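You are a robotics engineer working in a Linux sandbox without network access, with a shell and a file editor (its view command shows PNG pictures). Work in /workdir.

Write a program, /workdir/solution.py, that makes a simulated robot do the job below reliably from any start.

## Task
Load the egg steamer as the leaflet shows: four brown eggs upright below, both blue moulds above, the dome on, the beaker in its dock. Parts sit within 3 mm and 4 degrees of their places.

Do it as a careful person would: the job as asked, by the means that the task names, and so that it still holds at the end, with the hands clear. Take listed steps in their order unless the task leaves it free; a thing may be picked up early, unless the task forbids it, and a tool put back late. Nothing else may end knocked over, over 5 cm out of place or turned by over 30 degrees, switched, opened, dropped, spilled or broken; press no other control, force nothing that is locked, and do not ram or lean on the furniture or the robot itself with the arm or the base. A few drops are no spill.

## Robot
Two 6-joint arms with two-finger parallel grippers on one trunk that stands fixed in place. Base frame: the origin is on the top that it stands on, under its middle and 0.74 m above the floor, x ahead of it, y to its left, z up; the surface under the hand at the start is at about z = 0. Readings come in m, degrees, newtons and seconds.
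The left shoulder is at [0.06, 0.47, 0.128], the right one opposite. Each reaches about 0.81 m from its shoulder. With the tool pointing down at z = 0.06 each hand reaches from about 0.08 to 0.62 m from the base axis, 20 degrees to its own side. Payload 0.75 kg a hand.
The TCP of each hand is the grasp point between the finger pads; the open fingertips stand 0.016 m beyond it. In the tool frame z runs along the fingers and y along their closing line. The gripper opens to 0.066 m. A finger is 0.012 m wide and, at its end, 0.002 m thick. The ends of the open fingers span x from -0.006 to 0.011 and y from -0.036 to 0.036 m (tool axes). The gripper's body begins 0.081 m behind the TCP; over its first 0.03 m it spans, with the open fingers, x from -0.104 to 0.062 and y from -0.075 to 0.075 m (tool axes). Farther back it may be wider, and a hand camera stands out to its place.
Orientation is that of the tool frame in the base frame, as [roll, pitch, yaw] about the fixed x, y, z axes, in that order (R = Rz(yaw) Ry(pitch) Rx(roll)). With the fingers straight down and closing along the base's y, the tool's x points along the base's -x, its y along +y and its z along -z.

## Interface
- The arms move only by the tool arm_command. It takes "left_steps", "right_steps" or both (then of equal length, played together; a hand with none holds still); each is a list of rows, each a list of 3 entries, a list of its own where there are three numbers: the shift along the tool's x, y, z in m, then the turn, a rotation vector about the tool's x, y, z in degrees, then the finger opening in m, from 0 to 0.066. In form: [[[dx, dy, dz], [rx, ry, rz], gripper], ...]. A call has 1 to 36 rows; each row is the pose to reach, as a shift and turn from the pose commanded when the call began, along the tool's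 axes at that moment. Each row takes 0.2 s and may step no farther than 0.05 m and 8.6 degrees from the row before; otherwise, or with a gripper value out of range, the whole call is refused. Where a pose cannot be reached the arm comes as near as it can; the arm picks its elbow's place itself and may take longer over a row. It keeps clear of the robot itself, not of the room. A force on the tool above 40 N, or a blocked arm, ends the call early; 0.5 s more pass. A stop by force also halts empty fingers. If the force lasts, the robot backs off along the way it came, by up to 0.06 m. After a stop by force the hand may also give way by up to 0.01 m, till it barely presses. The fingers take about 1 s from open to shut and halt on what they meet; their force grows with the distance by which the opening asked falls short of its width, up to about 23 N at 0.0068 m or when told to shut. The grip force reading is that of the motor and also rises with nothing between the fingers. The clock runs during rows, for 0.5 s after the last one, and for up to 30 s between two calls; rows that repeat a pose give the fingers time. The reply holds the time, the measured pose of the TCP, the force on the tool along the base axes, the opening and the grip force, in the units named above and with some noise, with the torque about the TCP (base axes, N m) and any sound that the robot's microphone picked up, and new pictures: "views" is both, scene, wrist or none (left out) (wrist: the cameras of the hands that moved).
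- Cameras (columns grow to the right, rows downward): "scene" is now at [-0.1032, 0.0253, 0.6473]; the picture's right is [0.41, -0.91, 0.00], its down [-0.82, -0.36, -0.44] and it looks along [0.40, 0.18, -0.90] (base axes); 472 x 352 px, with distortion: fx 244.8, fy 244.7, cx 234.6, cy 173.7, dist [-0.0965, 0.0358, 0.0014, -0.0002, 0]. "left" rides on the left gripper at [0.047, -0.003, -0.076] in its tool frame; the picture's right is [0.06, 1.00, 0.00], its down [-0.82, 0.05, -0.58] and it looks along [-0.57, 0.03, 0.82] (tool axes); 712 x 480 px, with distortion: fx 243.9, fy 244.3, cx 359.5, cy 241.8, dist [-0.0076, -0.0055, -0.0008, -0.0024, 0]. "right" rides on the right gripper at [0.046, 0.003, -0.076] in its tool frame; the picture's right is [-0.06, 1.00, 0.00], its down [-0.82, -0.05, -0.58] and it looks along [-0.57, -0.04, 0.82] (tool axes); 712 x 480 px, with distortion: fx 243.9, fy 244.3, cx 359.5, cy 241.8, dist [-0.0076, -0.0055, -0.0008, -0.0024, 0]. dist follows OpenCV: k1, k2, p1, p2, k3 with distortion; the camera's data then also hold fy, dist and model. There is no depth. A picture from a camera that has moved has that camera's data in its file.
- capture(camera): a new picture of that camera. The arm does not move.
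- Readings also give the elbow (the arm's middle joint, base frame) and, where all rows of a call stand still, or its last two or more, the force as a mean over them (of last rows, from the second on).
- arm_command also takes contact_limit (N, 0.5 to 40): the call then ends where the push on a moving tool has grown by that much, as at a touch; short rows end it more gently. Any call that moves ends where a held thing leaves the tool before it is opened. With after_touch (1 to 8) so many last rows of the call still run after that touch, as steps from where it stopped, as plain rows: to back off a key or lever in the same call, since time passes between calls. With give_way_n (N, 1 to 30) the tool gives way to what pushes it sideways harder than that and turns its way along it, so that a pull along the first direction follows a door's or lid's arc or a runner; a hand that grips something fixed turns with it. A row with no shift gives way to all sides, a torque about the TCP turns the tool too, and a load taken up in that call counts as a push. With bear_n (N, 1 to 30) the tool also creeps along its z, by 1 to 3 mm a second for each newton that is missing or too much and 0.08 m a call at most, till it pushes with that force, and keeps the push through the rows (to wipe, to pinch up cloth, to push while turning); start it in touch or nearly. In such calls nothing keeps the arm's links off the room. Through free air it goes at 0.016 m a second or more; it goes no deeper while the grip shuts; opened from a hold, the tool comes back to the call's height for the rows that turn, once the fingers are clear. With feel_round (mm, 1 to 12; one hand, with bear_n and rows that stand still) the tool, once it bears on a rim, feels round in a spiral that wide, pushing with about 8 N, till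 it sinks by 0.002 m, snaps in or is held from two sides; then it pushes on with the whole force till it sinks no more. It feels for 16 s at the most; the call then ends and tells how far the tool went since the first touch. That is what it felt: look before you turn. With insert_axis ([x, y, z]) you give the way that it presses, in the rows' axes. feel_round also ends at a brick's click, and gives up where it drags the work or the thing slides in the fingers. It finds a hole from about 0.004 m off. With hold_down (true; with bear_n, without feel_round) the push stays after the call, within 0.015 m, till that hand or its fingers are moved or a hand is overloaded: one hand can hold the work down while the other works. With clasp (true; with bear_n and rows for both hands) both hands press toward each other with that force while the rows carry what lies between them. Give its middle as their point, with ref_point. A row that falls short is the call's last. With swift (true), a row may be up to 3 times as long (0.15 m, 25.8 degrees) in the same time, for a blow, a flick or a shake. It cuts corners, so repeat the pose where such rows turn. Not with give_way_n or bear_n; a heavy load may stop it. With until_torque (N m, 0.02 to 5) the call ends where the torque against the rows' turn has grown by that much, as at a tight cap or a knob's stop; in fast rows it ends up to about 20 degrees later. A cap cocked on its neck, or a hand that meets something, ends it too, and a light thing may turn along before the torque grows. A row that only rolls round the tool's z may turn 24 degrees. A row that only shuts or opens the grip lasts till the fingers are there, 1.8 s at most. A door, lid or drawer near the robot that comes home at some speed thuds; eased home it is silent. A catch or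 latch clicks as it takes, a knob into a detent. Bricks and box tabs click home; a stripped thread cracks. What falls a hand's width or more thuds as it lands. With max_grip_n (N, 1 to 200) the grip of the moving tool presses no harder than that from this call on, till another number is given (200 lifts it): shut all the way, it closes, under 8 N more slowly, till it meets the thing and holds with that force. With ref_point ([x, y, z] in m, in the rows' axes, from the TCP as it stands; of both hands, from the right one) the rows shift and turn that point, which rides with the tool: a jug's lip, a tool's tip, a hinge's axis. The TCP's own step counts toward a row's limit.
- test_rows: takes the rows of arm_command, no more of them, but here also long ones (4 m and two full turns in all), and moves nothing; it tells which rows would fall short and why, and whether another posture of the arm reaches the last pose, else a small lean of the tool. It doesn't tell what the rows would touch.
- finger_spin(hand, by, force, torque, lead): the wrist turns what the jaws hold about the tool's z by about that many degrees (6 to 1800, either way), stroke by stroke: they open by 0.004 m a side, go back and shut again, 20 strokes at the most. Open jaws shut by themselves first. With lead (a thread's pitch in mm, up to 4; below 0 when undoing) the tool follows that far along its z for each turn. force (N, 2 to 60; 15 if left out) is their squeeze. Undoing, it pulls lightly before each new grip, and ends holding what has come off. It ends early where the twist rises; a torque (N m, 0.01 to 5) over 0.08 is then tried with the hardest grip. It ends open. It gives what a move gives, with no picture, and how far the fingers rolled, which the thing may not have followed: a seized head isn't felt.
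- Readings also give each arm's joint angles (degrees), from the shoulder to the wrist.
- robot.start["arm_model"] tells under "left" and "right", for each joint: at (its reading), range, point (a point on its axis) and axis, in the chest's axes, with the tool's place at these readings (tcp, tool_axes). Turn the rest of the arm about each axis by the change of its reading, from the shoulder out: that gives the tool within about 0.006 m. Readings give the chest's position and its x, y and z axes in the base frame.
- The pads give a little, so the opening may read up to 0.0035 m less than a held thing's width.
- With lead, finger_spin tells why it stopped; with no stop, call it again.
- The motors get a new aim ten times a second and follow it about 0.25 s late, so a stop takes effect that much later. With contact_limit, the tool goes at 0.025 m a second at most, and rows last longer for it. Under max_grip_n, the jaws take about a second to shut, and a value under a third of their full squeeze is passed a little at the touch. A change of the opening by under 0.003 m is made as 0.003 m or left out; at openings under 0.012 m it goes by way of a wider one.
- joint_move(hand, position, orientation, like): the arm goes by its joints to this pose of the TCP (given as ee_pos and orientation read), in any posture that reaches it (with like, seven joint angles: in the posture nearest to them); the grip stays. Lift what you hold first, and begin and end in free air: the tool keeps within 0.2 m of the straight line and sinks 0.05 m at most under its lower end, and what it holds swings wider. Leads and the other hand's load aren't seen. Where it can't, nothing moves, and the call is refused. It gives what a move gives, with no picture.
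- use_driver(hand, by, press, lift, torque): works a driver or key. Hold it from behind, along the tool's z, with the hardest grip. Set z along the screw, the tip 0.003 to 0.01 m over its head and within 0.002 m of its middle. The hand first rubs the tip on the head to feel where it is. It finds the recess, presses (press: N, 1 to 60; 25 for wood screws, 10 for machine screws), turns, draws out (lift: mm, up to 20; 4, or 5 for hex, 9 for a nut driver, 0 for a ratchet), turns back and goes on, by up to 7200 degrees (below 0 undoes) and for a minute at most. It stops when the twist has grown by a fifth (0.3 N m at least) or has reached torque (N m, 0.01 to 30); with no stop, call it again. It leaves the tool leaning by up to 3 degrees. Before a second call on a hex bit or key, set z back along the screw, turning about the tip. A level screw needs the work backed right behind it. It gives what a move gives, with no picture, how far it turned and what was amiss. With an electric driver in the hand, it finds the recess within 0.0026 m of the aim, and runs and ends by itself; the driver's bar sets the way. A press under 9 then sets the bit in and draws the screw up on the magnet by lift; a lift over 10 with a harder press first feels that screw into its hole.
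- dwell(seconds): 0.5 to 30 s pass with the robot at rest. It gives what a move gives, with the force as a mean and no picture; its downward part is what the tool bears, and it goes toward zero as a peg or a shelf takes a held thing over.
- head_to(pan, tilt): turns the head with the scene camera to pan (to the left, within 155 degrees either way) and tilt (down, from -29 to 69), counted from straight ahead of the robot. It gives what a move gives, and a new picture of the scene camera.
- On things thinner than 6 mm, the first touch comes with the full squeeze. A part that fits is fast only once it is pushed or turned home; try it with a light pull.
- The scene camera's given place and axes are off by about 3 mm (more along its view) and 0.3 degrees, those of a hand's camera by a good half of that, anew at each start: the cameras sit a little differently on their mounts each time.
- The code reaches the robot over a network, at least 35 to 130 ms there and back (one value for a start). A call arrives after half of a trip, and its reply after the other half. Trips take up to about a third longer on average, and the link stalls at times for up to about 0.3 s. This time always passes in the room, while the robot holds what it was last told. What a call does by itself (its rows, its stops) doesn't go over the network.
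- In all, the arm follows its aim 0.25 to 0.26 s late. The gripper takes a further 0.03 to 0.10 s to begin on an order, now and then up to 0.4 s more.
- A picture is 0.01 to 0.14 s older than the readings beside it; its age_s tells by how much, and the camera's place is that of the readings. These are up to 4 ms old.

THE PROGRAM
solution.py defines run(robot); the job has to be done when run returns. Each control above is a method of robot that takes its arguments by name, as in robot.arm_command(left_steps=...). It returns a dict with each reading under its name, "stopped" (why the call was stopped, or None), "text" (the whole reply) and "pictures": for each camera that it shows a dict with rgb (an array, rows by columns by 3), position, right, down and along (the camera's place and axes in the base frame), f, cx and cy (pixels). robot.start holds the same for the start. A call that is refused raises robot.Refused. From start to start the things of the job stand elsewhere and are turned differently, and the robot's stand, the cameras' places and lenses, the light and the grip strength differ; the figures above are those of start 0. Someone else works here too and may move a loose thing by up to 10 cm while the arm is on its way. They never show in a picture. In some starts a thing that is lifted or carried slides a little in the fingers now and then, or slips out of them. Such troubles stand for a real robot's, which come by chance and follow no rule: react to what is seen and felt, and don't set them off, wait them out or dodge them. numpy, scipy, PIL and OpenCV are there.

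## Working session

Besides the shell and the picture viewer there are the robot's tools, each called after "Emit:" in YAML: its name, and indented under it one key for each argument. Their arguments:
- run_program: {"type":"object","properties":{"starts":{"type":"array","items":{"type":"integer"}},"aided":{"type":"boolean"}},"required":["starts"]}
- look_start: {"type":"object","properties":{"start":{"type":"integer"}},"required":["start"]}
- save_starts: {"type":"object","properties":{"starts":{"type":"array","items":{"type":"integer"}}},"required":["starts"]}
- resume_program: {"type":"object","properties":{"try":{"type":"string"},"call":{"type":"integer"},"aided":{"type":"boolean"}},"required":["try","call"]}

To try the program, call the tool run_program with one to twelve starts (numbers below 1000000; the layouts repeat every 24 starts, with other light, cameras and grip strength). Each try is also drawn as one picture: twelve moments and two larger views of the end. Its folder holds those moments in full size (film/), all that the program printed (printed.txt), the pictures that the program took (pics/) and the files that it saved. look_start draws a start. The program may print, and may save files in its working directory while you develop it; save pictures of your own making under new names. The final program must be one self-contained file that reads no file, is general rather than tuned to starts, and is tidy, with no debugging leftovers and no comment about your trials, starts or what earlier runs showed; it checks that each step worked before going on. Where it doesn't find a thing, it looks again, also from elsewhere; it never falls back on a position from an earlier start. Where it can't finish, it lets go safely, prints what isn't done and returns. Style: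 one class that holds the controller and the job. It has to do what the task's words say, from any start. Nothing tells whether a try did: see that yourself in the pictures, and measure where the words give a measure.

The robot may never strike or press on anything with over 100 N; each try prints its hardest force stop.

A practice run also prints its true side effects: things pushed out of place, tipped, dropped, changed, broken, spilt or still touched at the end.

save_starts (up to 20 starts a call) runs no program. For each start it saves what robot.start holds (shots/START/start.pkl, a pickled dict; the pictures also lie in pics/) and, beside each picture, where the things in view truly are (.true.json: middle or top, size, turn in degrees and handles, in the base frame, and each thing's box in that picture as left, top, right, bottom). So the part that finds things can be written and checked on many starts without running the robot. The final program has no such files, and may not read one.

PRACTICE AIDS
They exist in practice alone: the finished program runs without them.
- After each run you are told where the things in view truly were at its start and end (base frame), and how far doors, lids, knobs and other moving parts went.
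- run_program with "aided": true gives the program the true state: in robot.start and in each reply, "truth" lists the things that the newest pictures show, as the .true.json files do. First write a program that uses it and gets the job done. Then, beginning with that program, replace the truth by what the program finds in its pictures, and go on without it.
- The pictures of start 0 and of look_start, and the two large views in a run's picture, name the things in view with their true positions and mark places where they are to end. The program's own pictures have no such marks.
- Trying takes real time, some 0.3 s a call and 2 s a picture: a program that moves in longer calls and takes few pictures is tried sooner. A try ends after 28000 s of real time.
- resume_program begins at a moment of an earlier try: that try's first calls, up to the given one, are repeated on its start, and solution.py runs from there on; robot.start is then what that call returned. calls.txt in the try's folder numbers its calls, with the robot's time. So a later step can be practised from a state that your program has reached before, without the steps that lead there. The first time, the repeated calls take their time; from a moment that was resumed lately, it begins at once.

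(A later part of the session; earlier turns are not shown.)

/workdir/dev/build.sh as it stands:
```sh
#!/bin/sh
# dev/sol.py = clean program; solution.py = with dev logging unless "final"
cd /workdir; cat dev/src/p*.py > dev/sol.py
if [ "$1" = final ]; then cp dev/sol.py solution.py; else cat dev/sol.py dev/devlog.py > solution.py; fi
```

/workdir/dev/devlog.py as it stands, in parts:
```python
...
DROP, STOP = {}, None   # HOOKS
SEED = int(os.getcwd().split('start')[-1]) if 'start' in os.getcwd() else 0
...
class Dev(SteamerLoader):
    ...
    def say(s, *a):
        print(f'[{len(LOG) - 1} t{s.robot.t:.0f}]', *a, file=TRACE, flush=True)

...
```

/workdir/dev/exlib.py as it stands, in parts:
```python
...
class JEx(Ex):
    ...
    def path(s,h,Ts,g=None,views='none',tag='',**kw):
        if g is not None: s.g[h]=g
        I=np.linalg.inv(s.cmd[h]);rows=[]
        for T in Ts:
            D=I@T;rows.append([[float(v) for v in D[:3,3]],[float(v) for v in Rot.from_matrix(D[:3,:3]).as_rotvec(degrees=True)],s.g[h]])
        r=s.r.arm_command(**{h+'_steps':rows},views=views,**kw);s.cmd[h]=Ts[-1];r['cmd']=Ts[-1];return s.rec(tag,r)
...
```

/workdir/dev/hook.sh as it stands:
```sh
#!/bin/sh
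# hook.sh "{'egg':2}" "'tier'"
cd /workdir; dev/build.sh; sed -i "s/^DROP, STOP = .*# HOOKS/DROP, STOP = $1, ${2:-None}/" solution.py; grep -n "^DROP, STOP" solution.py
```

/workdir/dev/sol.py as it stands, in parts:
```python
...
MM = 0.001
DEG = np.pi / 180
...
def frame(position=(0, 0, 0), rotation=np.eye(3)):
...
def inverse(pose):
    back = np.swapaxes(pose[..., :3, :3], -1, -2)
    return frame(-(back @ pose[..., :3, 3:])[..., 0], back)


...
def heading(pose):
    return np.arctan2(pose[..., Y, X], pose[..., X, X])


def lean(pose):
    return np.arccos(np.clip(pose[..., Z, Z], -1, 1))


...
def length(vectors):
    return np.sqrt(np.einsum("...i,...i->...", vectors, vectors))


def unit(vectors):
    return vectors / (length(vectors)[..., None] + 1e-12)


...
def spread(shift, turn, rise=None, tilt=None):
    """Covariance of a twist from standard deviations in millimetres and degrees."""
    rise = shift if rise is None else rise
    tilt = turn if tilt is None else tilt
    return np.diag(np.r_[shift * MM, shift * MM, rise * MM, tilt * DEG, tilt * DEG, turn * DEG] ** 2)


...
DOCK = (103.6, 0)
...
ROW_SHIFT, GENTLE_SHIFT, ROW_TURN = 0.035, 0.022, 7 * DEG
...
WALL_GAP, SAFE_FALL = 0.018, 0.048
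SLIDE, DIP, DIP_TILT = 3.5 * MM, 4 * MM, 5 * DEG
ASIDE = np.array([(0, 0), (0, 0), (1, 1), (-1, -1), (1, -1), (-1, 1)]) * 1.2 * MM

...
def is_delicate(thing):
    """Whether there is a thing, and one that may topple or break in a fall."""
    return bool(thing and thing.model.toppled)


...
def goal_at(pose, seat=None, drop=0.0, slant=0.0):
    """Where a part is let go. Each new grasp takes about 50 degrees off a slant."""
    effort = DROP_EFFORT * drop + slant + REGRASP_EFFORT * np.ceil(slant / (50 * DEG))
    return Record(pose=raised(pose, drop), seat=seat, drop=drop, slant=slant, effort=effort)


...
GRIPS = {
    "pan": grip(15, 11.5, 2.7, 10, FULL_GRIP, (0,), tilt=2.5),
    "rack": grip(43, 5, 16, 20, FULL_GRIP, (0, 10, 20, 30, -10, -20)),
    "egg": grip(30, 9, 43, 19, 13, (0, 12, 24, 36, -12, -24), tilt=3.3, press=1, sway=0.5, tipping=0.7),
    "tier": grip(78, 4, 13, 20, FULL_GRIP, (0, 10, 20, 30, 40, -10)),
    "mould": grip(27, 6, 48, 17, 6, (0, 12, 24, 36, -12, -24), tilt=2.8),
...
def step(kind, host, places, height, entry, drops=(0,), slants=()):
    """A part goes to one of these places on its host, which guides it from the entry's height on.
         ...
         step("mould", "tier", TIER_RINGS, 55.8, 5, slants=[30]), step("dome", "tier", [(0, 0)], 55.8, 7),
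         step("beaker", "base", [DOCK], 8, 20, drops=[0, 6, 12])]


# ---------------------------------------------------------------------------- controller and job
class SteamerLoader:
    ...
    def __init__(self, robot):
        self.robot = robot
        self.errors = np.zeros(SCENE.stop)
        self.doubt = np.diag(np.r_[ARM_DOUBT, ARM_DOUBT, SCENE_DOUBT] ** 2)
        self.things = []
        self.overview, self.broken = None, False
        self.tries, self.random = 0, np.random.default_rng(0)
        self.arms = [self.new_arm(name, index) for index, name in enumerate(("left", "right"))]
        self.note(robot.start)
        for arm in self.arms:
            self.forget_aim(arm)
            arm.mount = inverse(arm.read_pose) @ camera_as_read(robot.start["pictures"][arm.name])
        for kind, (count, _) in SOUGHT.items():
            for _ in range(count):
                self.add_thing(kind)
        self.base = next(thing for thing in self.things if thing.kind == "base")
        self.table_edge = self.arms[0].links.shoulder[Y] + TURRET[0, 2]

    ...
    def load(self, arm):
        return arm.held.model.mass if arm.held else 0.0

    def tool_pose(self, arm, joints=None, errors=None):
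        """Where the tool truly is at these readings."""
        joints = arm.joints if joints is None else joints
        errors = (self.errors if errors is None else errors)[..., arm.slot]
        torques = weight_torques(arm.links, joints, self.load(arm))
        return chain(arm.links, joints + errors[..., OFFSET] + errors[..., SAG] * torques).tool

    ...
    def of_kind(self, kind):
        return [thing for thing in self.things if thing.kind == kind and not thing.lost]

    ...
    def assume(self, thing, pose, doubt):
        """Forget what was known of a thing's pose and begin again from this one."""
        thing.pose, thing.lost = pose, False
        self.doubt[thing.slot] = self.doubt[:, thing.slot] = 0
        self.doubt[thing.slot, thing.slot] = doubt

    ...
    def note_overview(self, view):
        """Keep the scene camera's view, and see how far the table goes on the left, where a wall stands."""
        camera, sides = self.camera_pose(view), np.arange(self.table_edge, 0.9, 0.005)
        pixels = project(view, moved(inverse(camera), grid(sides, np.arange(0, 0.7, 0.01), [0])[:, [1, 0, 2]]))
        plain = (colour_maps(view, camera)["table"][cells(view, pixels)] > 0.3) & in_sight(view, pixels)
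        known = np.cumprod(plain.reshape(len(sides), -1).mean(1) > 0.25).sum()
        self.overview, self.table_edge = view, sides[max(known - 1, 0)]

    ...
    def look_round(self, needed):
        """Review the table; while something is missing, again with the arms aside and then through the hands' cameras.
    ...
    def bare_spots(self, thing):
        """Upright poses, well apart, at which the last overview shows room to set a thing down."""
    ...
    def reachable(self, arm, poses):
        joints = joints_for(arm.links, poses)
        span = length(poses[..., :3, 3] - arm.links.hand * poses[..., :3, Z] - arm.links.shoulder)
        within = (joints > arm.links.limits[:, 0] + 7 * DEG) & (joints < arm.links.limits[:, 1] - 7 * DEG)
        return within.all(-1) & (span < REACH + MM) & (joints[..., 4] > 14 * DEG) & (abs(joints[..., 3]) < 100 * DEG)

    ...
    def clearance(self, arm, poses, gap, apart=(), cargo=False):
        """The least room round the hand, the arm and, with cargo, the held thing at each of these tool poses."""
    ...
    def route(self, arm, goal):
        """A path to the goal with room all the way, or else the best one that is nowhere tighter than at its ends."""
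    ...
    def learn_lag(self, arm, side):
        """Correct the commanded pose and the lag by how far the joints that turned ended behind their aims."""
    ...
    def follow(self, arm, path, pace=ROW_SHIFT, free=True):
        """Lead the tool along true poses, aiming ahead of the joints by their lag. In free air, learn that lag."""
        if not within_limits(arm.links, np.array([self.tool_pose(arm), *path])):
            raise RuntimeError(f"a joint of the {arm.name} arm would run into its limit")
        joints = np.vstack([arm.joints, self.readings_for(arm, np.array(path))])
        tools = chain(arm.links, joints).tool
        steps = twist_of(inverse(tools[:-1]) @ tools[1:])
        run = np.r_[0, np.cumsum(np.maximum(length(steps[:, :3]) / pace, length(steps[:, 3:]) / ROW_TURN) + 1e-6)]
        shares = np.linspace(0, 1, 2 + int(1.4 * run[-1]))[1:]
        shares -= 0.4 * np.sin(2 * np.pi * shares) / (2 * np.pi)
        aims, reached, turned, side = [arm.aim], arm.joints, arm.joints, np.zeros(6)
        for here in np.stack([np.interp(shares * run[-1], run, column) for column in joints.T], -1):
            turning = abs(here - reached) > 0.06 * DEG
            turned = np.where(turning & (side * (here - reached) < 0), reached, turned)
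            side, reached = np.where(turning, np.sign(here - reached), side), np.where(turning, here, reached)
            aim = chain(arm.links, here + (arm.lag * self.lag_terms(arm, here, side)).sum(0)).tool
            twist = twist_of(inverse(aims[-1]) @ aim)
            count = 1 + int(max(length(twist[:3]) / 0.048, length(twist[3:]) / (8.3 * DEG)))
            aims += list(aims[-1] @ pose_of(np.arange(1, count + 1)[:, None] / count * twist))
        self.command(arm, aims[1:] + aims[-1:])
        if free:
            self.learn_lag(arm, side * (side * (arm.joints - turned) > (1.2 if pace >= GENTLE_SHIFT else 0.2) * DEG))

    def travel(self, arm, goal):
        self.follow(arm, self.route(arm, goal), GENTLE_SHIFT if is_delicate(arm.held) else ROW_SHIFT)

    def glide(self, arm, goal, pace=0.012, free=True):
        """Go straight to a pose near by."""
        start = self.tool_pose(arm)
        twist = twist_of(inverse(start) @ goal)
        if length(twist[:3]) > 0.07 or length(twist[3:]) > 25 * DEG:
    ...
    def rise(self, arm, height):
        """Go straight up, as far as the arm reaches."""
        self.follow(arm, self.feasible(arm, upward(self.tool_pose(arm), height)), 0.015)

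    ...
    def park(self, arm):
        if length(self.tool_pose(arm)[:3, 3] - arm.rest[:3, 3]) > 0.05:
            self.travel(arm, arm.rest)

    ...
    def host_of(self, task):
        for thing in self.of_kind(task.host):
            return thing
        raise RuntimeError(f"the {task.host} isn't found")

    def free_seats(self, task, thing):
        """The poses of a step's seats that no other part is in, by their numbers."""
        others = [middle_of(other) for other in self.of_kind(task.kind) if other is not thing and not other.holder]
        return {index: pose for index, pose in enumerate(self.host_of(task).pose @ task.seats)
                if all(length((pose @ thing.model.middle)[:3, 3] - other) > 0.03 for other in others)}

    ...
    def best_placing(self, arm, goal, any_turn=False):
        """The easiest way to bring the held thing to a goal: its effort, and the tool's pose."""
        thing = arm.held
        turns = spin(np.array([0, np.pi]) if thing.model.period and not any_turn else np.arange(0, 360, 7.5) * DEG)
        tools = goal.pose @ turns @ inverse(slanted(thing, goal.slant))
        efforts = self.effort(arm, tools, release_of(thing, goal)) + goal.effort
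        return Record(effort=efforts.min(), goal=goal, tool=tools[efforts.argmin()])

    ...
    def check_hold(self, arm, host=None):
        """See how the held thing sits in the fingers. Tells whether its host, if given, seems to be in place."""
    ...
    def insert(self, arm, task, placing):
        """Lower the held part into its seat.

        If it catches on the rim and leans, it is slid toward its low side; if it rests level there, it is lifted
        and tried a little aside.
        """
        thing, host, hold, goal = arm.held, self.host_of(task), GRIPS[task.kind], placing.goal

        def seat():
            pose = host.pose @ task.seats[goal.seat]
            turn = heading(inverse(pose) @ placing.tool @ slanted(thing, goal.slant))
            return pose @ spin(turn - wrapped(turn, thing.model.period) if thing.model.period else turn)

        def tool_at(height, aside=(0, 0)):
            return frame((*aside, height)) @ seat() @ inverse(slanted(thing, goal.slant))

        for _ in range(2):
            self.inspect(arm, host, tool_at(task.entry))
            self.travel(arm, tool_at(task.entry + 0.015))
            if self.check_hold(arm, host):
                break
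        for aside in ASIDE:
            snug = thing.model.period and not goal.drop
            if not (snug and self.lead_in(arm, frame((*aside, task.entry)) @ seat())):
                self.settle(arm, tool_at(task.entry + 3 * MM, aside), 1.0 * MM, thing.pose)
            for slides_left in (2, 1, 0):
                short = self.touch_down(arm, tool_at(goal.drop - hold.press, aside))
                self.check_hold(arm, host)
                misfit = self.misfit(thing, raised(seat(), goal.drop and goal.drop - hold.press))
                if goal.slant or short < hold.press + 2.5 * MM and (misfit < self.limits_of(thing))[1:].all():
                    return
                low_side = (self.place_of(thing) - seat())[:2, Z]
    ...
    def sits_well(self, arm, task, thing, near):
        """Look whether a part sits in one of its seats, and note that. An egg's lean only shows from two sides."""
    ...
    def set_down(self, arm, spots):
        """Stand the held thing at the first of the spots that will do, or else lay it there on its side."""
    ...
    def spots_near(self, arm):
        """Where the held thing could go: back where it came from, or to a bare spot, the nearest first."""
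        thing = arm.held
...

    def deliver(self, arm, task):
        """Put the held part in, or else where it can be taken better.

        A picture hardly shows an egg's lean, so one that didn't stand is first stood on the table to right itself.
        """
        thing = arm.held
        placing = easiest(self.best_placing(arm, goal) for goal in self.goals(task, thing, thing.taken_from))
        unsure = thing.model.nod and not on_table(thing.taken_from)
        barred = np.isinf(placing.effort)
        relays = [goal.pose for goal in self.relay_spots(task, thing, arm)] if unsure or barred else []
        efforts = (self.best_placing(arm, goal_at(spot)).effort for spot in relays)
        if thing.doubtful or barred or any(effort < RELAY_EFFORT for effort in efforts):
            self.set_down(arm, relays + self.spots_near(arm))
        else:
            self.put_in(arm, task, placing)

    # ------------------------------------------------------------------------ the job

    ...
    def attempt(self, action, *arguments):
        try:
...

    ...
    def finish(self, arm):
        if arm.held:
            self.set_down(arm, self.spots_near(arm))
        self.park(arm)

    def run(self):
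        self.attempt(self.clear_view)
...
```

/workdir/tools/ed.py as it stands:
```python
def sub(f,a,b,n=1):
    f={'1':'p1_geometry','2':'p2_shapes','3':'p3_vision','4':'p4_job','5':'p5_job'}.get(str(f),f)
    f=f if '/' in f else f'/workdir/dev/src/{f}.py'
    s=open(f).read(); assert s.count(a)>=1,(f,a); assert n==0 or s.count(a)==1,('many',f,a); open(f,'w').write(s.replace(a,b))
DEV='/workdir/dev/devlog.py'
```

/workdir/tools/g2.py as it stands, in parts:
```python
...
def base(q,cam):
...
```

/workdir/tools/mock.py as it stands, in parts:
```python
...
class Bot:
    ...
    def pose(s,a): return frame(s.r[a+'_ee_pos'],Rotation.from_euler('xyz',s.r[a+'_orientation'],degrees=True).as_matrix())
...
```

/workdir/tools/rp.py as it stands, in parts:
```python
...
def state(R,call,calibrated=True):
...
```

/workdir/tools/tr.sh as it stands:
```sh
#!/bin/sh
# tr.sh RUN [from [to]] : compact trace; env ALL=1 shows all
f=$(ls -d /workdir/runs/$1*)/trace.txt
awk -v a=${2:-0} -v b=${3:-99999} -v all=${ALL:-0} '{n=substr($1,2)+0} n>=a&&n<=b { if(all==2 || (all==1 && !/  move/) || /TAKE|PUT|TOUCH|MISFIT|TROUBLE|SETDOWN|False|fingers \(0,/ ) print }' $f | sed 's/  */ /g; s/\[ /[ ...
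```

```bash
cd /workdir; cat dev/src/p1_geometry.py | sed -n 1,214p; sed -n 515,600p dev/src/p4_job.py
```

```text
"""Load the egg steamer in the leaflet's order: pan, rack, eggs, tier, moulds, dome, beaker.

Things are found by their colours and measured by fitting their outlines to the pictures. One Kalman
filter takes all these fits and keeps the places of the things together with the errors of the arms'
readings and of the cameras' mounts. Grasps and paths are chosen for reach and clearance. Every
part is looked at before it is taken, while it is held and after it is put in.

Lengths are in metres and angles in radians, except in the tables of shapes (millimetres).
A pose is a 4 x 4 matrix; a twist is a shift followed by a rotation vector.
"""
import itertools
from types import SimpleNamespace as Record

import cv2
import numpy as np
from scipy.spatial.transform import Rotation

MM = 0.001
DEG = np.pi / 180
X, Y, Z = range(3)


# ---------------------------------------------------------------------------- geometry

def about(axis, angle):
    """Rotation matrices about a coordinate axis."""
    angle = np.asarray(angle, float)
    i, j = (axis + 1) % 3, (axis + 2) % 3
    rotation = np.zeros(angle.shape + (3, 3))
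    rotation[..., axis, axis] = 1
    rotation[..., i, i] = rotation[..., j, j] = np.cos(angle)
    rotation[..., j, i] = np.sin(angle)
    rotation[..., i, j] = -np.sin(angle)
    return rotation


def frame(position=(0, 0, 0), rotation=np.eye(3)):
    position = np.asarray(position, float)
    pose = np.zeros(np.broadcast_shapes(position.shape[:-1], rotation.shape[:-2]) + (4, 4))
    pose[..., :3, :3] = rotation
    pose[..., :3, 3] = position
    pose[..., 3, 3] = 1
    return pose


def spin(angle):
    return frame(rotation=about(Z, angle))


def raised(pose, height):
    return frame((0, 0, height)) @ pose


def upward(pose, height):
    """Poses on the way straight up."""
    return frame(np.linspace(0, 1, 2 + int(height / 0.012))[:, None] * (0, 0, height)) @ pose


def arc(start, goal, turn, bulges):
    """Poses from one to another that turn by so much about the upright and bulge sideways, early and late."""
    rest = twist_of(inverse(spin(turn) @ start) @ goal) * [0, 0, 0, 1, 1, 1]
    line = (goal - start)[:3, 3]
    count = max((length(line) + np.abs(bulges).sum()) / 0.015, abs(turn) / (6 * DEG), length(rest) / (6 * DEG))
    shares = np.linspace(0, 1, 2 + int(count))[:, None]
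    aside = 4 * shares * (1 - shares) * ((1 - shares) * bulges[0] + shares * bulges[1])
    poses = spin(turn * shares[:, 0]) @ start @ pose_of(shares * rest)
    poses[:, :3, 3] = start[:3, 3] + shares * line + aside * unit(np.cross((0, 0, 1), line))
    return poses


def inverse(pose):
    back = np.swapaxes(pose[..., :3, :3], -1, -2)
    return frame(-(back @ pose[..., :3, 3:])[..., 0], back)


def moved(pose, points):
    """Points (n x 3) taken through one pose or through each of many."""
    return points @ np.swapaxes(pose[..., :3, :3], -1, -2) + pose[..., None, :3, 3]


def pose_of(twist):
    twist = np.asarray(twist, float)
    return frame(twist[..., :3], Rotation.from_rotvec(twist[..., 3:]).as_matrix())


def twist_of(pose):
    return np.concatenate([pose[..., :3, 3], Rotation.from_matrix(pose[..., :3, :3]).as_rotvec()], -1)


def heading(pose):
    return np.arctan2(pose[..., Y, X], pose[..., X, X])


def lean(pose):
    return np.arccos(np.clip(pose[..., Z, Z], -1, 1))


def wrapped(angle, period=2 * np.pi):
    return (angle + period / 2) % period - period / 2


def length(vectors):
    return np.sqrt(np.einsum("...i,...i->...", vectors, vectors))


def unit(vectors):
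    return vectors / (length(vectors)[..., None] + 1e-12)


def grid(*axes):
    return np.stack(np.meshgrid(*axes, indexing="ij"), -1).reshape(-1, len(axes)).astype(float)


def adjoint(pose):
    """Takes twists from a pose's own frame to the frame that the pose is given in."""
    rotation = pose[:3, :3]
    return np.block([[rotation, np.cross(pose[:3, 3], rotation.T).T], [np.zeros((3, 3)), rotation]])


def seen_from(pose, covariance):
    """The covariance of a twist, taken into the frame of this pose."""
    change = adjoint(inverse(pose))
    return change @ covariance @ change.T


def spread(shift, turn, rise=None, tilt=None):
    """Covariance of a twist from standard deviations in millimetres and degrees."""
    rise = shift if rise is None else rise
    tilt = turn if tilt is None else tilt
    return np.diag(np.r_[shift * MM, shift * MM, rise * MM, tilt * DEG, tilt * DEG, turn * DEG] ** 2)


# ---------------------------------------------------------------------------- arm kinematics

JOINTS = [0, 1, 3, 4, 5, 6]
LINK_MASSES = (0.8, 1.1, 1.1)
REACH = 0.588


def links_of(model, chest):
    """Link sizes and joint ranges from the robot's own description of an arm."""
    points = np.array(model["point"])[JOINTS] + chest
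    waist = np.arctan2(-model["axis"][1][X], model["axis"][1][Y])
    upper = (about(Z, waist) @ about(Y, model["at"][1] * DEG)).T @ (points[2] - points[1])
    return Record(shoulder=points[1], upper=upper * [1, 0, 1], fore=length(points[4] - points[2]),
                  hand=length(np.array(model["tcp"]) + chest - points[4]),
                  limits=np.array(model["range"])[JOINTS] * DEG)


def chain(links, joints):
    """The tool's pose, the upper arm's crook, the elbow, the wrist and the joints' axes at these joint angles."""
    rotations = [np.eye(3)]
    axes = (Z, Y, Y, Z, Y, Z)
    for index, axis in enumerate(axes):
        rotations.append(rotations[-1] @ about(axis, joints[..., index]))
    elbow = links.shoulder + rotations[2] @ links.upper
    wrist = elbow + links.fore * rotations[3][..., Z]
    return Record(tool=frame(wrist + links.hand * rotations[6][..., Z], rotations[6]), elbow=elbow, wrist=wrist,
                  crook=links.shoulder + links.upper[Z] * rotations[2][..., Z],
                  axes=[rotation[..., axis] for rotation, axis in zip(rotations[1:], axes)])


def joints_for(links, tool):
    """Joint angles, elbow up, that give these tool poses."""
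    wrist = tool[..., :3, 3] - links.hand * tool[..., :3, Z] - links.shoulder
    upper, span = length(links.upper), length(wrist)
    bend = np.arccos(np.clip((span ** 2 - upper ** 2 - links.fore ** 2) / (2 * upper * links.fore), -1, 1))
    slope = (np.arctan2(length(wrist[..., :2]), wrist[..., Z])
             - np.arctan2(links.fore * np.sin(bend), upper + links.fore * np.cos(bend)))
    crook = np.arctan2(links.upper[X], links.upper[Z])
    waist = np.arctan2(wrist[..., Y], wrist[..., X])
    rest = np.swapaxes(about(Z, waist) @ about(Y, slope + bend), -1, -2) @ tool[..., :3, :3]
    return np.stack([waist, slope - crook, bend + crook, np.arctan2(rest[..., Y, Z], rest[..., X, Z]), lean(rest),
                     np.arctan2(rest[..., Z, Y], -rest[..., Z, X])], -1)


def within_reach(links, path, left_limit):
    """The path, drawn in where the wrist wouldn't reach, and pushed out where the crook would lean beyond the limit."""
    wrist = path[:, :3, 3] - links.hand * path[:, :3, Z] - links.shoulder
    level, outward = length(wrist[:, :2]), unit(wrist * [1, 1, 0])
    leaning = (left_limit - links.shoulder[Y]) / links.upper[Z] / np.maximum(-outward[:, Y], 0.01)
    elbow = about(Y, -np.arcsin(np.minimum(leaning, 0.9))) @ links.upper
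    nearest = elbow[:, X] + np.sqrt(np.maximum(links.fore ** 2 - (wrist - elbow)[:, Z] ** 2, 0))
    farthest = np.sqrt(np.maximum(REACH ** 2 - wrist[:, Z] ** 2, 0))
    return frame(outward * (np.clip(level, nearest, farthest) - level)[:, None]) @ path


def within_limits(links, path):
    """Whether the joints can follow a path without a jump and keep off the ends of their ranges."""
    joints = joints_for(links, path)
    margins = np.minimum(joints - links.limits[:, 0], links.limits[:, 1] - joints)
    return (margins > np.minimum(margins[0], 6 * DEG) - DEG).all() and abs(np.diff(joints, axis=0)).max() < 35 * DEG


def pointing(yaw, pitch=0.0):
    """A hand pointing down; yaw turns its front from the base's x, pitch swings its fingers to the front."""
    return frame(rotation=about(Z, yaw) @ about(Y, np.pi - np.asarray(pitch)))


def weight_torques(links, joints, load=0.0):
    """Torque (N m) that the arm's weight and a load (kg) at the TCP put on each joint."""
    arm = chain(links, joints)
    tcp = arm.tool[..., :3, 3]
    weights = [(1, LINK_MASSES[0], links.shoulder + 0.66 * (arm.elbow - links.shoulder)),
               (2, LINK_MASSES[1], (arm.elbow + arm.wrist) / 2),
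               (5, LINK_MASSES[2], arm.wrist + 0.4 * (tcp - arm.wrist)), (5, load, tcp)]
    pivots = [links.shoulder, links.shoulder, arm.elbow, arm.wrist, arm.wrist, arm.wrist]
    torques = []
    for index, (axis, pivot) in enumerate(zip(arm.axes, pivots)):
        moment = sum(9.81 * mass * (centre - pivot) for last, mass, centre in weights if last >= index)
        torques.append(axis[..., Y] * moment[..., X] - axis[..., X] * moment[..., Y])
    return np.stack(torques, -1)



        for arm in lookouts():
            self.review(self.look(arm))
            if not any(thing.lost and (thing.kind in needed or not thing.sought) for thing in self.things):
                return
        for thing in self.things:
            thing.sought = thing.lost

    def bare_spots(self, thing):
        """Upright poses, well apart, at which the last overview shows room to set a thing down."""
        view, room = self.overview, thing.model.radius + 0.012
        camera = self.camera_pose(view)
        spots = grid(np.arange(0.06, 0.5, 0.01), np.arange(-0.15, 0.65, 0.01), [0])
        for other in self.arms:
            spots = spots[length(spots[:, :2] - other.links.shoulder[:2]) > 0.12 + room]
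        spots = spots[self.vacant(spots, thing, room)]
        rings = np.vstack([ring(disc(radius / MM), 0) for radius in (room / 2, room)]) * MM
        pixels = project(view, moved(inverse(camera) @ frame(spots), rings))
        plain = (colour_maps(view, camera)["table"][cells(view, pixels)] > 0.3) | ~in_sight(view, pixels)
        spots = spots[plain.mean(-1) > 0.9]
        ranks = sum(self.vacant(spots, thing, room + more).astype(float) for more in (0.01, 0.02, 0.03))
        chosen = []
        while len(spots) and ranks.max() >= 0:
            chosen.append(spots[ranks.argmax()])
            ranks[length(spots - chosen[-1]) < 0.06] = -1
        return list(frame(np.reshape(chosen, (-1, 3)), about(Z, heading(self.place_of(thing)))))

    # ------------------------------------------------------------------------ room to move

    def reachable(self, arm, poses):
        joints = joints_for(arm.links, poses)
        span = length(poses[..., :3, 3] - arm.links.hand * poses[..., :3, Z] - arm.links.shoulder)
        within = (joints > arm.links.limits[:, 0] + 7 * DEG) & (joints < arm.links.limits[:, 1] - 7 * DEG)
        return within.all(-1) & (span < REACH + MM) & (joints[..., 4] > 14 * DEG) & (abs(joints[..., 3]) < 100 * DEG)

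    def feasible(self, arm, path):
        return within_reach(arm.links, path, self.table_edge - 0.042)

    def clearance(self, arm, poses, gap, apart=(), cargo=False):
        """The least room round the hand, the arm and, with cargo, the held thing at each of these tool poses."""
        points, extra = hand_points(gap)
        if cargo and arm.held:
            skin = moved(arm.held.pose, arm.held.model.skin)
            points, extra = np.vstack([points, skin]), np.r_[extra, np.zeros(len(skin))]
        limbs = chain(arm.links, joints_for(arm.links, poses))
        forearm = limbs.wrist[:, None] + np.linspace(0, 1, 9)[:, None] * (limbs.elbow - limbs.wrist)[:, None]
        crook = limbs.crook[:, None] + np.array([[-0.03], [0.03]]) * limbs.axes[1][:, None]
        points = np.concatenate([moved(poses, points), forearm, crook], 1)
        extra = np.r_[extra, np.full(9, 0.04), 0.025, 0.025]
        obstacles = [(np.eye(4), MAST)] + [(frame(other.links.shoulder * [1, 1, 0]), TURRET) for other in self.arms]
        obstacles += [(thing.pose, thing.model.blocks) for thing in self.things
                      if not thing.lost and not thing.holder and not among(thing, apart)]
        room = np.minimum(np.minimum(points[..., Z], self.table_edge + WALL_GAP - points[..., Y]), 0.03 + extra)
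        for pose, blocks in obstacles:
            local = moved(inverse(pose), points)
            low = np.c_[blocks[:, :2] - blocks[:, 2:4], blocks[:, 5]].min(0)
            high = np.c_[blocks[:, :2] + blocks[:, 2:4], blocks[:, 6]].max(0)
            near = length(local - np.clip(local, low, high)) < room
            room[near] = np.minimum(room[near], distance_from(blocks, local[near]))
        return (room - extra).min(-1)

    def whim(self, count=None):
        """Chance costs that grow with the failed tries, so that a choice that failed isn't made over and over."""
        return 0.3 * max(self.tries - 1, 0) * self.random.random(count)

    def effort(self, arm, poses, gap, apart=(), rise=0.03):
        """How awkward it is to come down to each of these tool poses and work there; infinite if it can't be done."""
        flat = poses.reshape(-1, 4, 4)
        efforts = np.full(len(flat), np.inf)
        able = self.reachable(arm, flat) & self.reachable(arm, raised(flat, rise)) & (flat[:, Z, Z] < -0.45)
        if able.any():
            tools = flat[able]
            room = np.minimum(*(self.clearance(arm, raised(tools, height), gap, apart) for height in (0, rise)))
            joints = joints_for(arm.links, tools)
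            span = length(chain(arm.links, joints).wrist - arm.links.shoulder)
            efforts[able] = (np.where(room > 1.5 * MM, 2 * np.maximum(1 - room / 0.012, 0) ** 2, np.inf)
                             + np.maximum(span - 0.54, 0) / 0.04 + np.maximum(30 * DEG - joints[:, 4], 0) / (15 * DEG)
                             + 0.15 * joints[:, 5] ** 2 + 0.5 * joints[:, 3] ** 2 + 1.25 * (np.pi - lean(tools)) ** 2
                             + self.whim(len(joints)))
        return efforts.reshape(poses.shape[:-2])

    def fall_risk(self, arm, poses):
        """What it would cost if a delicate part slipped from the fingers at each of these tool poses."""
        if not is_delicate(arm.held):
            return np.zeros(len(poses))
        spots = (poses @ arm.held.pose @ arm.held.model.middle)[:, :3, 3]
```

```bash
cd /workdir; C=220 tools/tr.sh 041_start82 300 2000 | grep -v MISFIT | grep -v TOUCH | head -40; cat runs/041_start82/printed.txt | cut -c1-150 | head -40; cat dev/devlog.py | head -150
```

```text
[302 t449] see l dome* False n142 m0.30 s8 n136 m0.40 s2 [-1.8 0.3 0.1 -0.6 4.6 -3.1] | true [372. 257. 149.] tilt 4 est-true [-4.9 -0.8 0.6]
[302 t449] TROUBLE the dome isn't in the fingers as it was
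[304 t452] SETDOWN left dome 34
[304 t452] TROUBLE there is no room to set the dome down
[305 t452] SETDOWN left dome 34
[305 t452] TROUBLE there is no room to set the dome down
[306 t452] SETDOWN left dome 34
[306 t452] TROUBLE there is no room to set the dome down
[307 t452] SETDOWN left dome 34
[307 t452] TROUBLE there is no room to set the dome down
[308 t452] SETDOWN left dome 34
[308 t452] TROUBLE there is no room to set the dome down
[309 t452] SETDOWN left dome 34
[309 t452] TROUBLE there is no room to set the dome down
[310 t452] SETDOWN left dome 34
[310 t452] TROUBLE there is no room to set the dome down
[311 t452] SETDOWN left dome 34
[311 t452] TROUBLE there is no room to set the dome down
[312 t452] SETDOWN left dome 34
[312 t452] TROUBLE there is no room to set the dome down
[313 t452] SETDOWN left dome 34
[313 t452] TROUBLE there is no room to set the dome down
[314 t452] SETDOWN left dome 34
[314 t452] TROUBLE there is no room to set the dome down
[315 t452] SETDOWN left dome 34
[315 t452] TROUBLE there is no room to set the dome down
[316 t452] SETDOWN left dome 34
[316 t452] TROUBLE there is no room to set the dome down
[317 t452] SETDOWN left dome 34
[317 t452] TROUBLE there is no room to set the dome down
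[318 t452] SETDOWN left dome 34
[318 t452] TROUBLE there is no room to set the dome down
[319 t452] SETDOWN left dome 34
[319 t452] TROUBLE there is no room to set the dome down
[320 t452] SETDOWN left dome 34
[320 t452] TROUBLE there is no room to set the dome down
[320 t452] SETDOWN left dome 28
[320 t452] TROUBLE there is no room to set the dome down
Trouble: the dome isn't in the fingers as it was
Trouble: there is no room to set the dome down
Trouble: there is no room to set the dome down
Trouble: there is no room to set the dome down
Trouble: there is no room to set the dome down
Trouble: there is no room to set the dome down
Trouble: there is no room to set the dome down
Trouble: there is no room to set the dome down
Trouble: there is no room to set the dome down
Trouble: there is no room to set the dome down
Trouble: there is no room to set the dome down
Trouble: there is no room to set the dome down
Trouble: there is no room to set the dome down
Trouble: there is no room to set the dome down
Trouble: there is no room to set the dome down
Trouble: there is no room to set the dome down
Trouble: there is no room to set the dome down
Trouble: there is no room to set the dome down
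Trouble: there is no room to set the dome down
Not done: dome, beaker.
cpu 112.384786362 calls 321 pictures 139


# ======================================================================= DEV LOGGING (not in the final program)
import pickle, traceback, time
np.set_printoptions(precision=1, suppress=True, linewidth=200)
LOG, EVENTS = [], []
TRACE = None
U6 = np.repeat([MM, DEG], 3)


import os
DROP, STOP = {}, None   # HOOKS
SEED = int(os.getcwd().split('start')[-1]) if 'start' in os.getcwd() else 0


class Tap:
    def __init__(s, robot):
        s.robot, s.start, s.t, s.Refused = robot, robot.start, 0, robot.Refused
        s.keep('start', {}, robot.start)

    def keep(s, name, kw, r):
        s.t = r.get('t', s.t)
        LOG.append((name, kw, {**r, 'pictures': {c: {k: v for k, v in p.items() if k != 'rgb'} for c, p in r.get('pictures', {}).items()}}))

    def __getattr__(s, name):
        def call(**kw):
            r = getattr(s.robot, name)(**kw)
            s.keep(name, kw, r)
            return r
        return call


class Dev(SteamerLoader):
    fits = []

    def say(s, *a):
        print(f'[{len(LOG) - 1} t{s.robot.t:.0f}]', *a, file=TRACE, flush=True)

    def truth(s, thing):
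        ts = LOG[-1][2].get('truth') or []
        word = {'base': 'steamer base', 'egg': 'brown egg', 'holder': 'egg holder'}.get(thing.kind, thing.kind)
        c = moved(s.place_of(thing), np.array([(0, 0, thing.model.height / 2)]))[0]
        ts = [t for t in ts if word in t['name']]
        if not ts:
            return ''
        t = min(ts, key=lambda t: length(t['centre'] - c))
        return f"| true {np.array(t['centre']) * 1e3} tilt {t['tilt']} est-true {(c - t['centre']) * 1e3}"

    def fit(s, view, thing, *a, **k):
        f = super().fit(view, thing, *a, **k)
        s.fits.append(f)
        if f:
            f.joints = view.arm and view.joints
        return f

    def absorb(s, view, thing, fit):
        EVENTS.append(dict(ev='fit', call=len(LOG) - 1, arm=view.arm and view.arm.name, joints=view.arm and view.joints, kind=thing.kind, slot=thing.slot.start, held=bool(thing.holder),
                           load=s.load(view.arm) if view.arm else 0, fit=fit, seat=thing.seat, guess=s.relation(view, thing)[0], place=s.place_of(thing), errors=s.errors.copy(),
                           others=[(o.kind, s.place_of(o)) for o in s.things if o is not thing and not o.lost], camera=s.camera_pose(view), gap=view.arm and view.arm.gap))
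        super().absorb(view, thing, fit)

    def measure(s, view, thing, *a, **k):
        s.fits = []
        guess = s.relation(view, thing)[0]
        r = super().measure(view, thing, *a, **k)
        fs = [f for f in s.fits if f]
        EVENTS.append(dict(ev='measure', call=len(LOG) - 1, arm=view.arm and view.arm.name, kind=thing.kind, result=r, guess=guess, fits=fs, gap=view.arm and view.arm.gap,
                           others=[(o.kind, inverse(s.camera_pose(view)) @ s.place_of(o)) for o in s.things if o is not thing and not o.lost]))
        if fs and (view.arm or not r or thing.kind in ('base', 'holder')) or a and a[0] is not None:
            s.say('   see', view.arm.name[0] if view.arm else 'S', thing.kind + '*' * bool(thing.holder), r, *[f'n{f.count} m{f.match:.2f} s{f.strain:.0f}' for f in fs],
                  twist_of(inverse(guess) @ fs[-1].pose) / U6 if fs else '', s.truth(thing) if thing.kind != 'base' else '')
        return r

    def candidates(s, view, thing, *a, **k):
        s.cands = list(super().candidates(view, thing, *a, **k))
        return s.cands

    def search(s, view, thing, *a, **k):
        super().search(view, thing, *a, **k)
        s.say('search', view.arm.name[0] if view.arm else 'S', thing.kind, not thing.lost, thing.pose[:3, 3] * 1e3, round(heading(thing.pose) / DEG), [round(float(x), 2) for x in sorted((x[0] for x in s.cands), reverse=True)[:3]])

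    def misfit(s, thing, seat):
        r = super().misfit(thing, seat)
        d = twist_of(inverse(seat) @ s.place_of(thing) @ spin(-heading(inverse(seat) @ s.place_of(thing))))
        if r[0] < 0.03: s.say('MISFIT', thing.kind + '*' * bool(thing.holder), r / [MM, MM, DEG, DEG], d[:5] / U6[:5], s.truth(thing))
        return r

    def touch_down(s, arm, goal):
        r = super().touch_down(arm, goal)
        s.say('TOUCH', round(r / MM, 1))
        return r

    def attempt(s, action, *a):
        def traced(*a):
            try:
                action(*a)
            except Exception as e:
                s.say('TROUBLE', e)
                raise
        return super().attempt(traced, *a)

    def choose(s, task):
        t = time.process_time()
        w = super().choose(task)
        s.say('CHOOSE', task.kind, w.arm.name, round(w.effort, 2), 'cpu', round(time.process_time() - t, 1))
        return w

    def follow(s, arm, path, *a, **k):
        before = arm.joints, arm.aim, arm.lag.copy()
        try:
            super().follow(arm, path, *a, **k)
        finally:
            T = s.tool_pose(arm)
            EVENTS.append(dict(ev='move', call=len(LOG) - 1, arm=arm.name, before=before, joints=arm.joints, aim=arm.aim, goal=path[-1], got=T, load=s.load(arm), a=a, k=k,
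                               want=s.readings_for(arm, path[-1])))
            s.say('  move', arm.name[0], path[-1][:3, 3] * 1e3, 'miss', (T[:3, 3] - path[-1][:3, 3]) * 1e3, twist_of(T @ inverse(path[-1]))[3:] / DEG, 'F', LOG[-1][2].get(arm.name + '_force'))

    def set_fingers(s, arm, *a, **k):
        super().set_fingers(arm, *a, **k)
        s.say('  fingers', a, 'gap', arm.gap, LOG[-1][2][arm.name + '_finger_force'])

    def approach(s, way):
        arm, thing = way.arm, way.thing
        grasp = super().approach(way)
        T = thing.pose @ grasp
        s.say('TAKE', arm.name, thing.kind, thing.pose[:3, 3] * 1e3, 'joints', joints_for(arm.links, T) / DEG, 'lean', round(180 - lean(T) / DEG))
        return grasp

    def lead_in(s, arm, entry):
        r = super().lead_in(arm, entry)
        s.say('LEAD', r, s.truth(arm.held))
        return r

    def insert(s, arm, task, placing):
        super().insert(arm, task, placing)
        thing, host, hold = arm.held, s.host_of(task), GRIPS[task.kind]
        rg = np.random.default_rng(SEED)
        for k in range(DROP.get('re' + task.kind, 0)):
            seat = host.pose @ task.seats[0]
            turn = heading(inverse(seat) @ s.place_of(thing))
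            turn -= wrapped(turn, np.pi)
            s.glide(arm, raised(seat @ spin(turn), task.entry + 0.012) @ inverse(thing.pose))
            s.check_hold(arm, host)
            err = np.r_[rg.uniform(-1.2, 1.2, 2), rg.uniform(-.5, .5), 0, 0, rg.uniform(-.4, .4)] * U6
            seat = host.pose @ task.seats[0] @ spin(turn) @ pose_of(err)
            s.lead_in(arm, raised(seat, task.entry))
            F = np.array(arm.force)
            short = s.touch_down(arm, raised(seat, -hold.press) @ inverse(thing.pose))
            s.check_hold(arm, host)
            s.say('RETRY', task.kind, err[[0, 1, 2, 5]] / U6[[0, 1, 2, 5]], 'F', F, 'short', round(short / MM, 1), s.misfit(thing, host.pose @ task.seats[0]) / [MM, MM, DEG, DEG], 'base', s.base.pose[:2, 3] * 1e3)
```

```bash
cd /workdir; sed -n 150,260p dev/devlog.py; ALL=2 C=220 tools/tr.sh 041_start82 298 305
```

```text
            s.say('RETRY', task.kind, err[[0, 1, 2, 5]] / U6[[0, 1, 2, 5]], 'F', F, 'short', round(short / MM, 1), s.misfit(thing, host.pose @ task.seats[0]) / [MM, MM, DEG, DEG], 'base', s.base.pose[:2, 3] * 1e3)
        if DROP.get('re' + task.kind):
            s.glide(arm, raised(s.tool_pose(arm), 0.02))
            super().insert(arm, task, placing)

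    def put_in(s, arm, task, placing):
        index = placing.goal
        s.say('PUT', arm.name, arm.held.kind, index.seat, index.drop, round(index.slant / DEG), 'effort', round(placing.effort, 2), 'joints', joints_for(arm.links, placing.tool) / DEG)
        return super().put_in(arm, task, placing)

    def steps_left(s):
        left = [t for t in super().steps_left() if t.kind not in DROP.get('skip', ())]
        return [] if left and left[0].kind == STOP else left

    def settle_turn(s, view, thing):
        h = heading(thing.pose)
        super().settle_turn(view, thing)
        if thing.model.period: s.say('VOTE', thing.kind, round(h / DEG), '->', round(heading(thing.pose) / DEG), np.round(thing.votes), thing.fresh)

    def settle_stance(s, view, thing):
        P = thing.pose
        super().settle_stance(view, thing)
        if thing.pose is not P:
            s.say('STANCE TAKE', thing.kind, round(lean(P) / DEG), '->', round(lean(thing.pose) / DEG), round(np.arctan2(thing.pose[1, 2], thing.pose[0, 2]) / DEG), s.truth(thing))

    def best_grasp(s, arm, thing, start, goals):
        if DROP.get('ends') and thing.kind == 'egg' and lean(start) > 1.2 and middle_of(thing)[2] < .03 and not getattr(thing, 'laid', 0):
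            plain, n = s.effort, []
            s.effort = lambda arm, poses, gap, *a, **k: plain(arm, poses, gap, *a, **k) + (np.inf if poses.ndim == 4 and gap != WIDE_OPEN else 0)
            try:
                return super().best_grasp(arm, thing, start, goals)
            finally:
                del s.effort
        return super().best_grasp(arm, thing, start, goals)

    def deliver(s, arm, task):
        thing = arm.held
        if DROP.get(thing.kind) and not getattr(thing, 'dropped', 0):
            DROP[thing.kind] -= 1
            thing.dropped = 1
            rg = np.random.default_rng(SEED * 10 + DROP[thing.kind])
            spots = [p for p in s.bare_spots(thing) if p[0, 3] < 0.33] + [thing.taken_from]
            for i in rg.permutation(len(spots)):
                a = rg.uniform(0, 7)
                tilt = pose_of([0, 0, 0, 0.4 * np.cos(a), 0.4 * np.sin(a), 0]) if thing.model.toppled else pose_of([0, 0, 0, 0.15 * np.cos(a), 0.15 * np.sin(a), 0])
                pl = s.best_placing(arm, goal_at(raised(spots[i], 0.02 if thing.model.toppled and thing.kind != 'mould' else 0.04) @ tilt), True)
                if pl.effort < 3:
                    s.travel(arm, pl.tool)
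                    s.set_fingers(arm, GRIPS[thing.kind].width + 0.02)
                    s.robot.dwell(seconds=1)
                    s.rise(arm, 0.05)
                    raise RuntimeError('DEV drop')
        super().deliver(arm, task)

    def set_down(s, arm, spots):
        s.say('SETDOWN', arm.name, arm.held.kind, len(spots))
        arm.held.laid = 1
        return super().set_down(arm, spots)


def run(robot):
    global TRACE, EGG_ROLLS
    if DROP.get('ends') == 2 and SEED != 70:
        EGG_ROLLS = np.array([45, -45] if SEED % 2 else [30, -30, 60, -60]) * DEG
    if DROP.get('ends') == 2 and SEED == 70:
        DROP['ends'] = 0
    TRACE = open('trace.txt', 'w')
    job = Dev(Tap(robot))
    t0 = time.process_time()
    try:
        job.run()
    except Exception:
        print(traceback.format_exc())
    for arm in job.arms:
        job.say(arm.name, 'errors', np.round(job.errors[arm.slot][:6] / DEG, 2).tolist(), np.round(job.errors[arm.slot][6:12] / DEG, 2).tolist(), job.errors[arm.slot][12:18] / U6, np.round(arm.lag / DEG, 2).tolist())
    print('cpu', time.process_time() - t0, 'calls', len(LOG), 'pictures', sum(n == 'capture' for n, _, _ in LOG))
    pickle.dump((LOG, EVENTS), open('log.pkl', 'wb'))
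[298 t445] see l tier None | true [371. 259. 99.] tilt 0 est-true [-4.9 3.2 -0.8]
[298 t445] see l dome* True n133 m0.28 s4 n145 m0.41 s1 [-3.1 -1.1 0.4 -0.7 5.3 1.2] | true [372. 258. 149.] tilt 5 est-true [-5.5 0.1 0.6]
[298 t445] MISFIT dome* [4. 6.6 4.6 1.2] [1.3 0.7 6.7 -0. 4.6] | true [372. 258. 149.] tilt 5 est-true [-5.5 0.1 0.6]
[299 t447] move l [366.2 262.7 174.] miss [-0. 2.8 1.] [-0.2 0.5 0.3] F [-3.8, 6.9, 8.1]
[300 t447] see l tier None | true [371. 259. 99.] tilt 0 est-true [-4.9 3.2 -0.8]
[300 t447] see l dome* True n147 m0.46 s5 n145 m0.44 s0 [-0.4 -0. -0. -0. 0.4 -0.5] | true [372. 256. 149.] tilt 5 est-true [-5.1 1. 1.1]
[301 t449] move l [367.3 268.8 169.8] miss [-0.4 -1.9 4.2] [-0.6 0.5 0.1] F [-2.9, -0.3, 6.9]
[301 t449] TOUCH 8.9
[302 t449] see l tier None | true [371. 259. 99.] tilt 0 est-true [-4.9 3.2 -0.8]
[302 t449] see l dome* False n142 m0.30 s8 n136 m0.40 s2 [-1.8 0.3 0.1 -0.6 4.6 -3.1] | true [372. 257. 149.] tilt 4 est-true [-4.9 -0.8 0.6]
[302 t449] TROUBLE the dome isn't in the fingers as it was
[303 t452] move l [367.6 265.6 219.1] miss [0.8 0.3 -0.1] [0.3 0.2 0.] F [2.8, -1.0, -3.3]
[304 t452] see S base True n173 m0.72 s3 [-2.1 3.3 -2.8 1. 0.6 0.2] 
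[304 t452] see S holder True n145 m0.92 s1 [0.3 0.7 -1.8 0.2 0.8 -0.3] | true [264. 46. 10.] tilt 0 est-true [-2.9 1.3 -0.5]
[304 t452] SETDOWN left dome 34
[304 t452] TROUBLE there is no room to set the dome down
[305 t452] see S base True n173 m0.73 s3 [-2.1 2.8 -1.8 0.9 0.7 0.2] 
[305 t452] see S holder True n146 m0.93 s1 [0.3 0.5 -1.8 -0. 0.8 -0.3] | true [264. 46. 10.] tilt 0 est-true [-3. 1.3 -0.5]
[305 t452] SETDOWN left dome 34
[305 t452] TROUBLE there is no room to set the dome down
```

```bash
cd /workdir; cat > /tmp/s45.py <<'E'
import sys; sys.path.insert(0,'/workdir/tools')
from rp import *
np.set_printoptions(precision=2,suppress=True,linewidth=200)
R=load('041_start82');c=304
f=[e for e in R.EV if e['ev']=='fit' and e['call']<=c][-1]
j,v=state(R,f['call']);arm=j.arms[0]
others=f['others']+[(f['kind'],f['place'])]
for t in j.things: t.lost=True
for k,P in others:
    t=next(t for t in j.things if t.kind==k and t.lost);t.pose,t.lost=P,False
    print(k,P[:3,3]*1e3,round(heading(P)/DEG),round(lean(P)/DEG))
d=j.of_kind('dome')[0];arm.held=d;d.pose=inverse(j.tool_pose(arm))@d.pose;d.holder=arm;arm.opening=0
print(d.pose*[1,1,1,1e3])
j.note_overview(v);print(j.table_edge)
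sp=j.bare_spots(d);print(len(sp))
for s in sp[:8]:
    p=j.best_placing(arm,goal_at(s),True);print(s[:3,3],p.effort,j.reachable(arm,p.tool),j.clearance(arm,p.tool[None],GRIPS['dome'].release))
E
python /tmp/s45.py
```

```text
leaflet [522.45 282.99   0.  ] -1 0
base [365.7  262.74  -0.04] -95 0
holder [261.07  47.29  -0.  ] 0 0
rack [365.47 262.9   50.01] 84 0
dome [367.41 256.51 160.91] -96 1
tier [366.01 262.23  53.7 ] 84 0
pan [366.49 262.36  27.71] 85 0
egg [391.89 225.41  37.26] 39 1
egg [339.18 298.98  38.14] 33 1
egg [398.99 293.36  37.66] 40 1
egg [333.07 231.82  37.15] 32 1
mould [363.6  225.82 107.45] 9 0
mould [370.75 297.83 108.25] -22 0
beaker [154.57 384.36  -0.  ] -1 0
[[  -0.44   -0.06   -0.9    47.93]
 [  -0.15    0.99    0.01   -1.27]
 [   0.88    0.14   -0.45   34.05]
 [   0.      0.      0.   1000.  ]]
0.7091000000000001
27
[0.06 0.16 0.  ] inf False [0.]
[0.06 0.22 0.  ] inf False [-0.04]
[ 0.08 -0.15  0.  ] inf False [-0.01]
[0.12 0.2  0.  ] inf False [-0.04]
[ 0.13 -0.11  0.  ] inf False [0.]
[ 0.18 -0.15  0.  ] inf False [0.03]
[0.2  0.64 0.  ] inf True [-0.16]
[0.24 0.59 0.  ] inf True [-0.11]
```

```bash
cd /workdir; cp -r dev/src dev/src_041; cat > /tmp/e1.py <<'E'
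import sys; sys.path.insert(0,'/workdir/tools')
from ed import *
sub(4,'''    def travel(self, arm, goal):
        self.follow(arm, self.route(arm, goal), GENTLE_SHIFT if is_delicate(arm.held) else ROW_SHIFT)
''','''    def travel(self, arm, goal):
        """Go along a route. The arm trails its aim and cuts corners, so it slows down well before room gets tight."""
        path = self.route(arm, goal)
        room = self.clearance(arm, path, max(arm.gap, arm.opening), cargo=True)
        paces = (np.maximum(1.2 * room, 0.007) + 0.2 * length(path[:, None, :3, 3] - path[:, :3, 3])).min(1)
        self.follow(arm, path, np.minimum(paces, GENTLE_SHIFT if is_delicate(arm.held) else ROW_SHIFT))
''')
sub(4,'''            self.learn_lag(arm, side * (side * (arm.joints - turned) > (1.2 if pace >= GENTLE_SHIFT else 0.2) * DEG))
''','''            least = (1.2 if np.max(pace) >= GENTLE_SHIFT else 0.2) * DEG
            self.learn_lag(arm, side * (side * (arm.joints - turned) > least))
''')
sub(4,'''SLIDE, DIP, DIP_TILT = 3.5 * MM, 4 * MM, 5 * DEG
''','''SLIDE, DIP, DIP_TILT, MOST_SWING = 3.5 * MM, 4 * MM, 5 * DEG, 15 * DEG
''')
sub(4,'''         step("beaker", "base", [DOCK], 8, 20, drops=[0, 6, 12])]
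''','''         step("beaker", "base", [DOCK], 8, 20, drops=[0, 6, 12])]
COVERS = {"tier": "egg", "dome": "mould"}
''')
sub(5,'''        and tried a little aside.
''','''        and tried a little aside. That ends when it has swung too far in the fingers.
''')
sub(5,'''            self.check_hold(arm, host)
        thing.doubtful = True
''','''            self.check_hold(arm, host)
            if lean(inverse(placing.tool) @ tool_at(0)) > MOST_SWING:
                break
        thing.doubtful = True
''')
sub(5,'''        A picture hardly shows an egg's lean, so one that didn't stand is first stood on the table to right itself.
''','''        A picture hardly shows an egg's lean, so one that didn't stand is first stood on the table to right itself.
        After trouble with a part that covers others, these may have been knocked and are looked at again.
''')
sub(5,'''            self.set_down(arm, relays + self.spots_near(arm))
        else:
''','''            self.set_down(arm, relays + self.spots_near(arm))
            for covered in self.of_kind(COVERS.get(thing.kind)) * thing.doubtful:
                covered.seat, covered.fresh = None, True
        else:
''')
sub(5,'''        for arm in self.arms:
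            self.attempt(self.finish, arm)
''','''        for arm in self.arms * 3:
            if not self.attempt(self.finish, arm):
                self.attempt(self.back_off)
''')
sub(DEV,'''    def steps_left(s):
''','''    def sits_well(s, arm, task, thing, near):
        if getattr(s, 'cheat', None) is not None:
            thing.seat, s.cheat = s.cheat, None
            s.assume(thing, s.host_of(task).pose @ task.seats[thing.seat], spread(1, 1))
            thing.on_base = inverse(s.base.pose) @ thing.pose
            return True
        return super().sits_well(arm, task, thing, near)

    def steps_left(s):
''')
sub(DEV,'''        super().insert(arm, task, placing)
        thing, host, hold = arm.held, s.host_of(task), GRIPS[task.kind]
        rg = np.random.default_rng(SEED)
''','''        super().insert(arm, task, placing)
        thing, host, hold = arm.held, s.host_of(task), GRIPS[task.kind]
        rg = np.random.default_rng(SEED)
        if DROP.get('knock') == task.kind and len(s.free_seats(task, thing)) == 1:
            DROP['knock'] = None
            s.rise(arm, 0.012)
            way = host.pose[:3, :3] @ np.array([rg.choice([-1, 1]) * 0.3, np.sign(task.seats[placing.goal.seat][1, 3]), 0]) if SEED % 2 else host.pose[:3, :3] @ np.array([np.sign(task.seats[placing.goal.seat][0, 3]), 0.3, 0])
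            s.glide(arm, frame(unit(way) * 0.012 - (0, 0, 0.004)) @ s.tool_pose(arm))
            s.cheat = placing.goal.seat
            s.say('KNOCK TAKE')
''')
E
python /tmp/e1.py; grep -n "TIER_RINGS =\|RACK_HOLES =" dev/src/*; dev/hook.sh "{'knock':'mould','skip':('pan','rack','egg')}" "'beaker'"; awk 'length($0)>120' dev/sol.py; python -c "import solution"
```

```text
dev/src/p2_shapes.py:98:RACK_HOLES = list(itertools.product((-34, 34), (-30, 30)))
dev/src/p2_shapes.py:100:TIER_RINGS = [(-36, 0), (36, 0)]
2033:DROP, STOP = {'knock':'mould','skip':('pan','rack','egg')}, 'beaker'
```

```bash
cd /workdir; cat > /tmp/e2.py <<'E'
import sys; sys.path.insert(0,'/workdir/tools')
from ed import *
sub(5,'''        if arm.held:
            self.set_down(arm, self.spots_near(arm))
        self.park(arm)
''','''        if arm.held:
            self.look_round(())
            self.set_down(arm, self.spots_near(arm))
        self.park(arm)
''')
E
python /tmp/e2.py; dev/hook.sh "{'knock':'mould','skip':('pan','rack','egg')}" "'beaker'"; python -c "import solution"
```

```text
2034:DROP, STOP = {'knock':'mould','skip':('pan','rack','egg')}, 'beaker'
```

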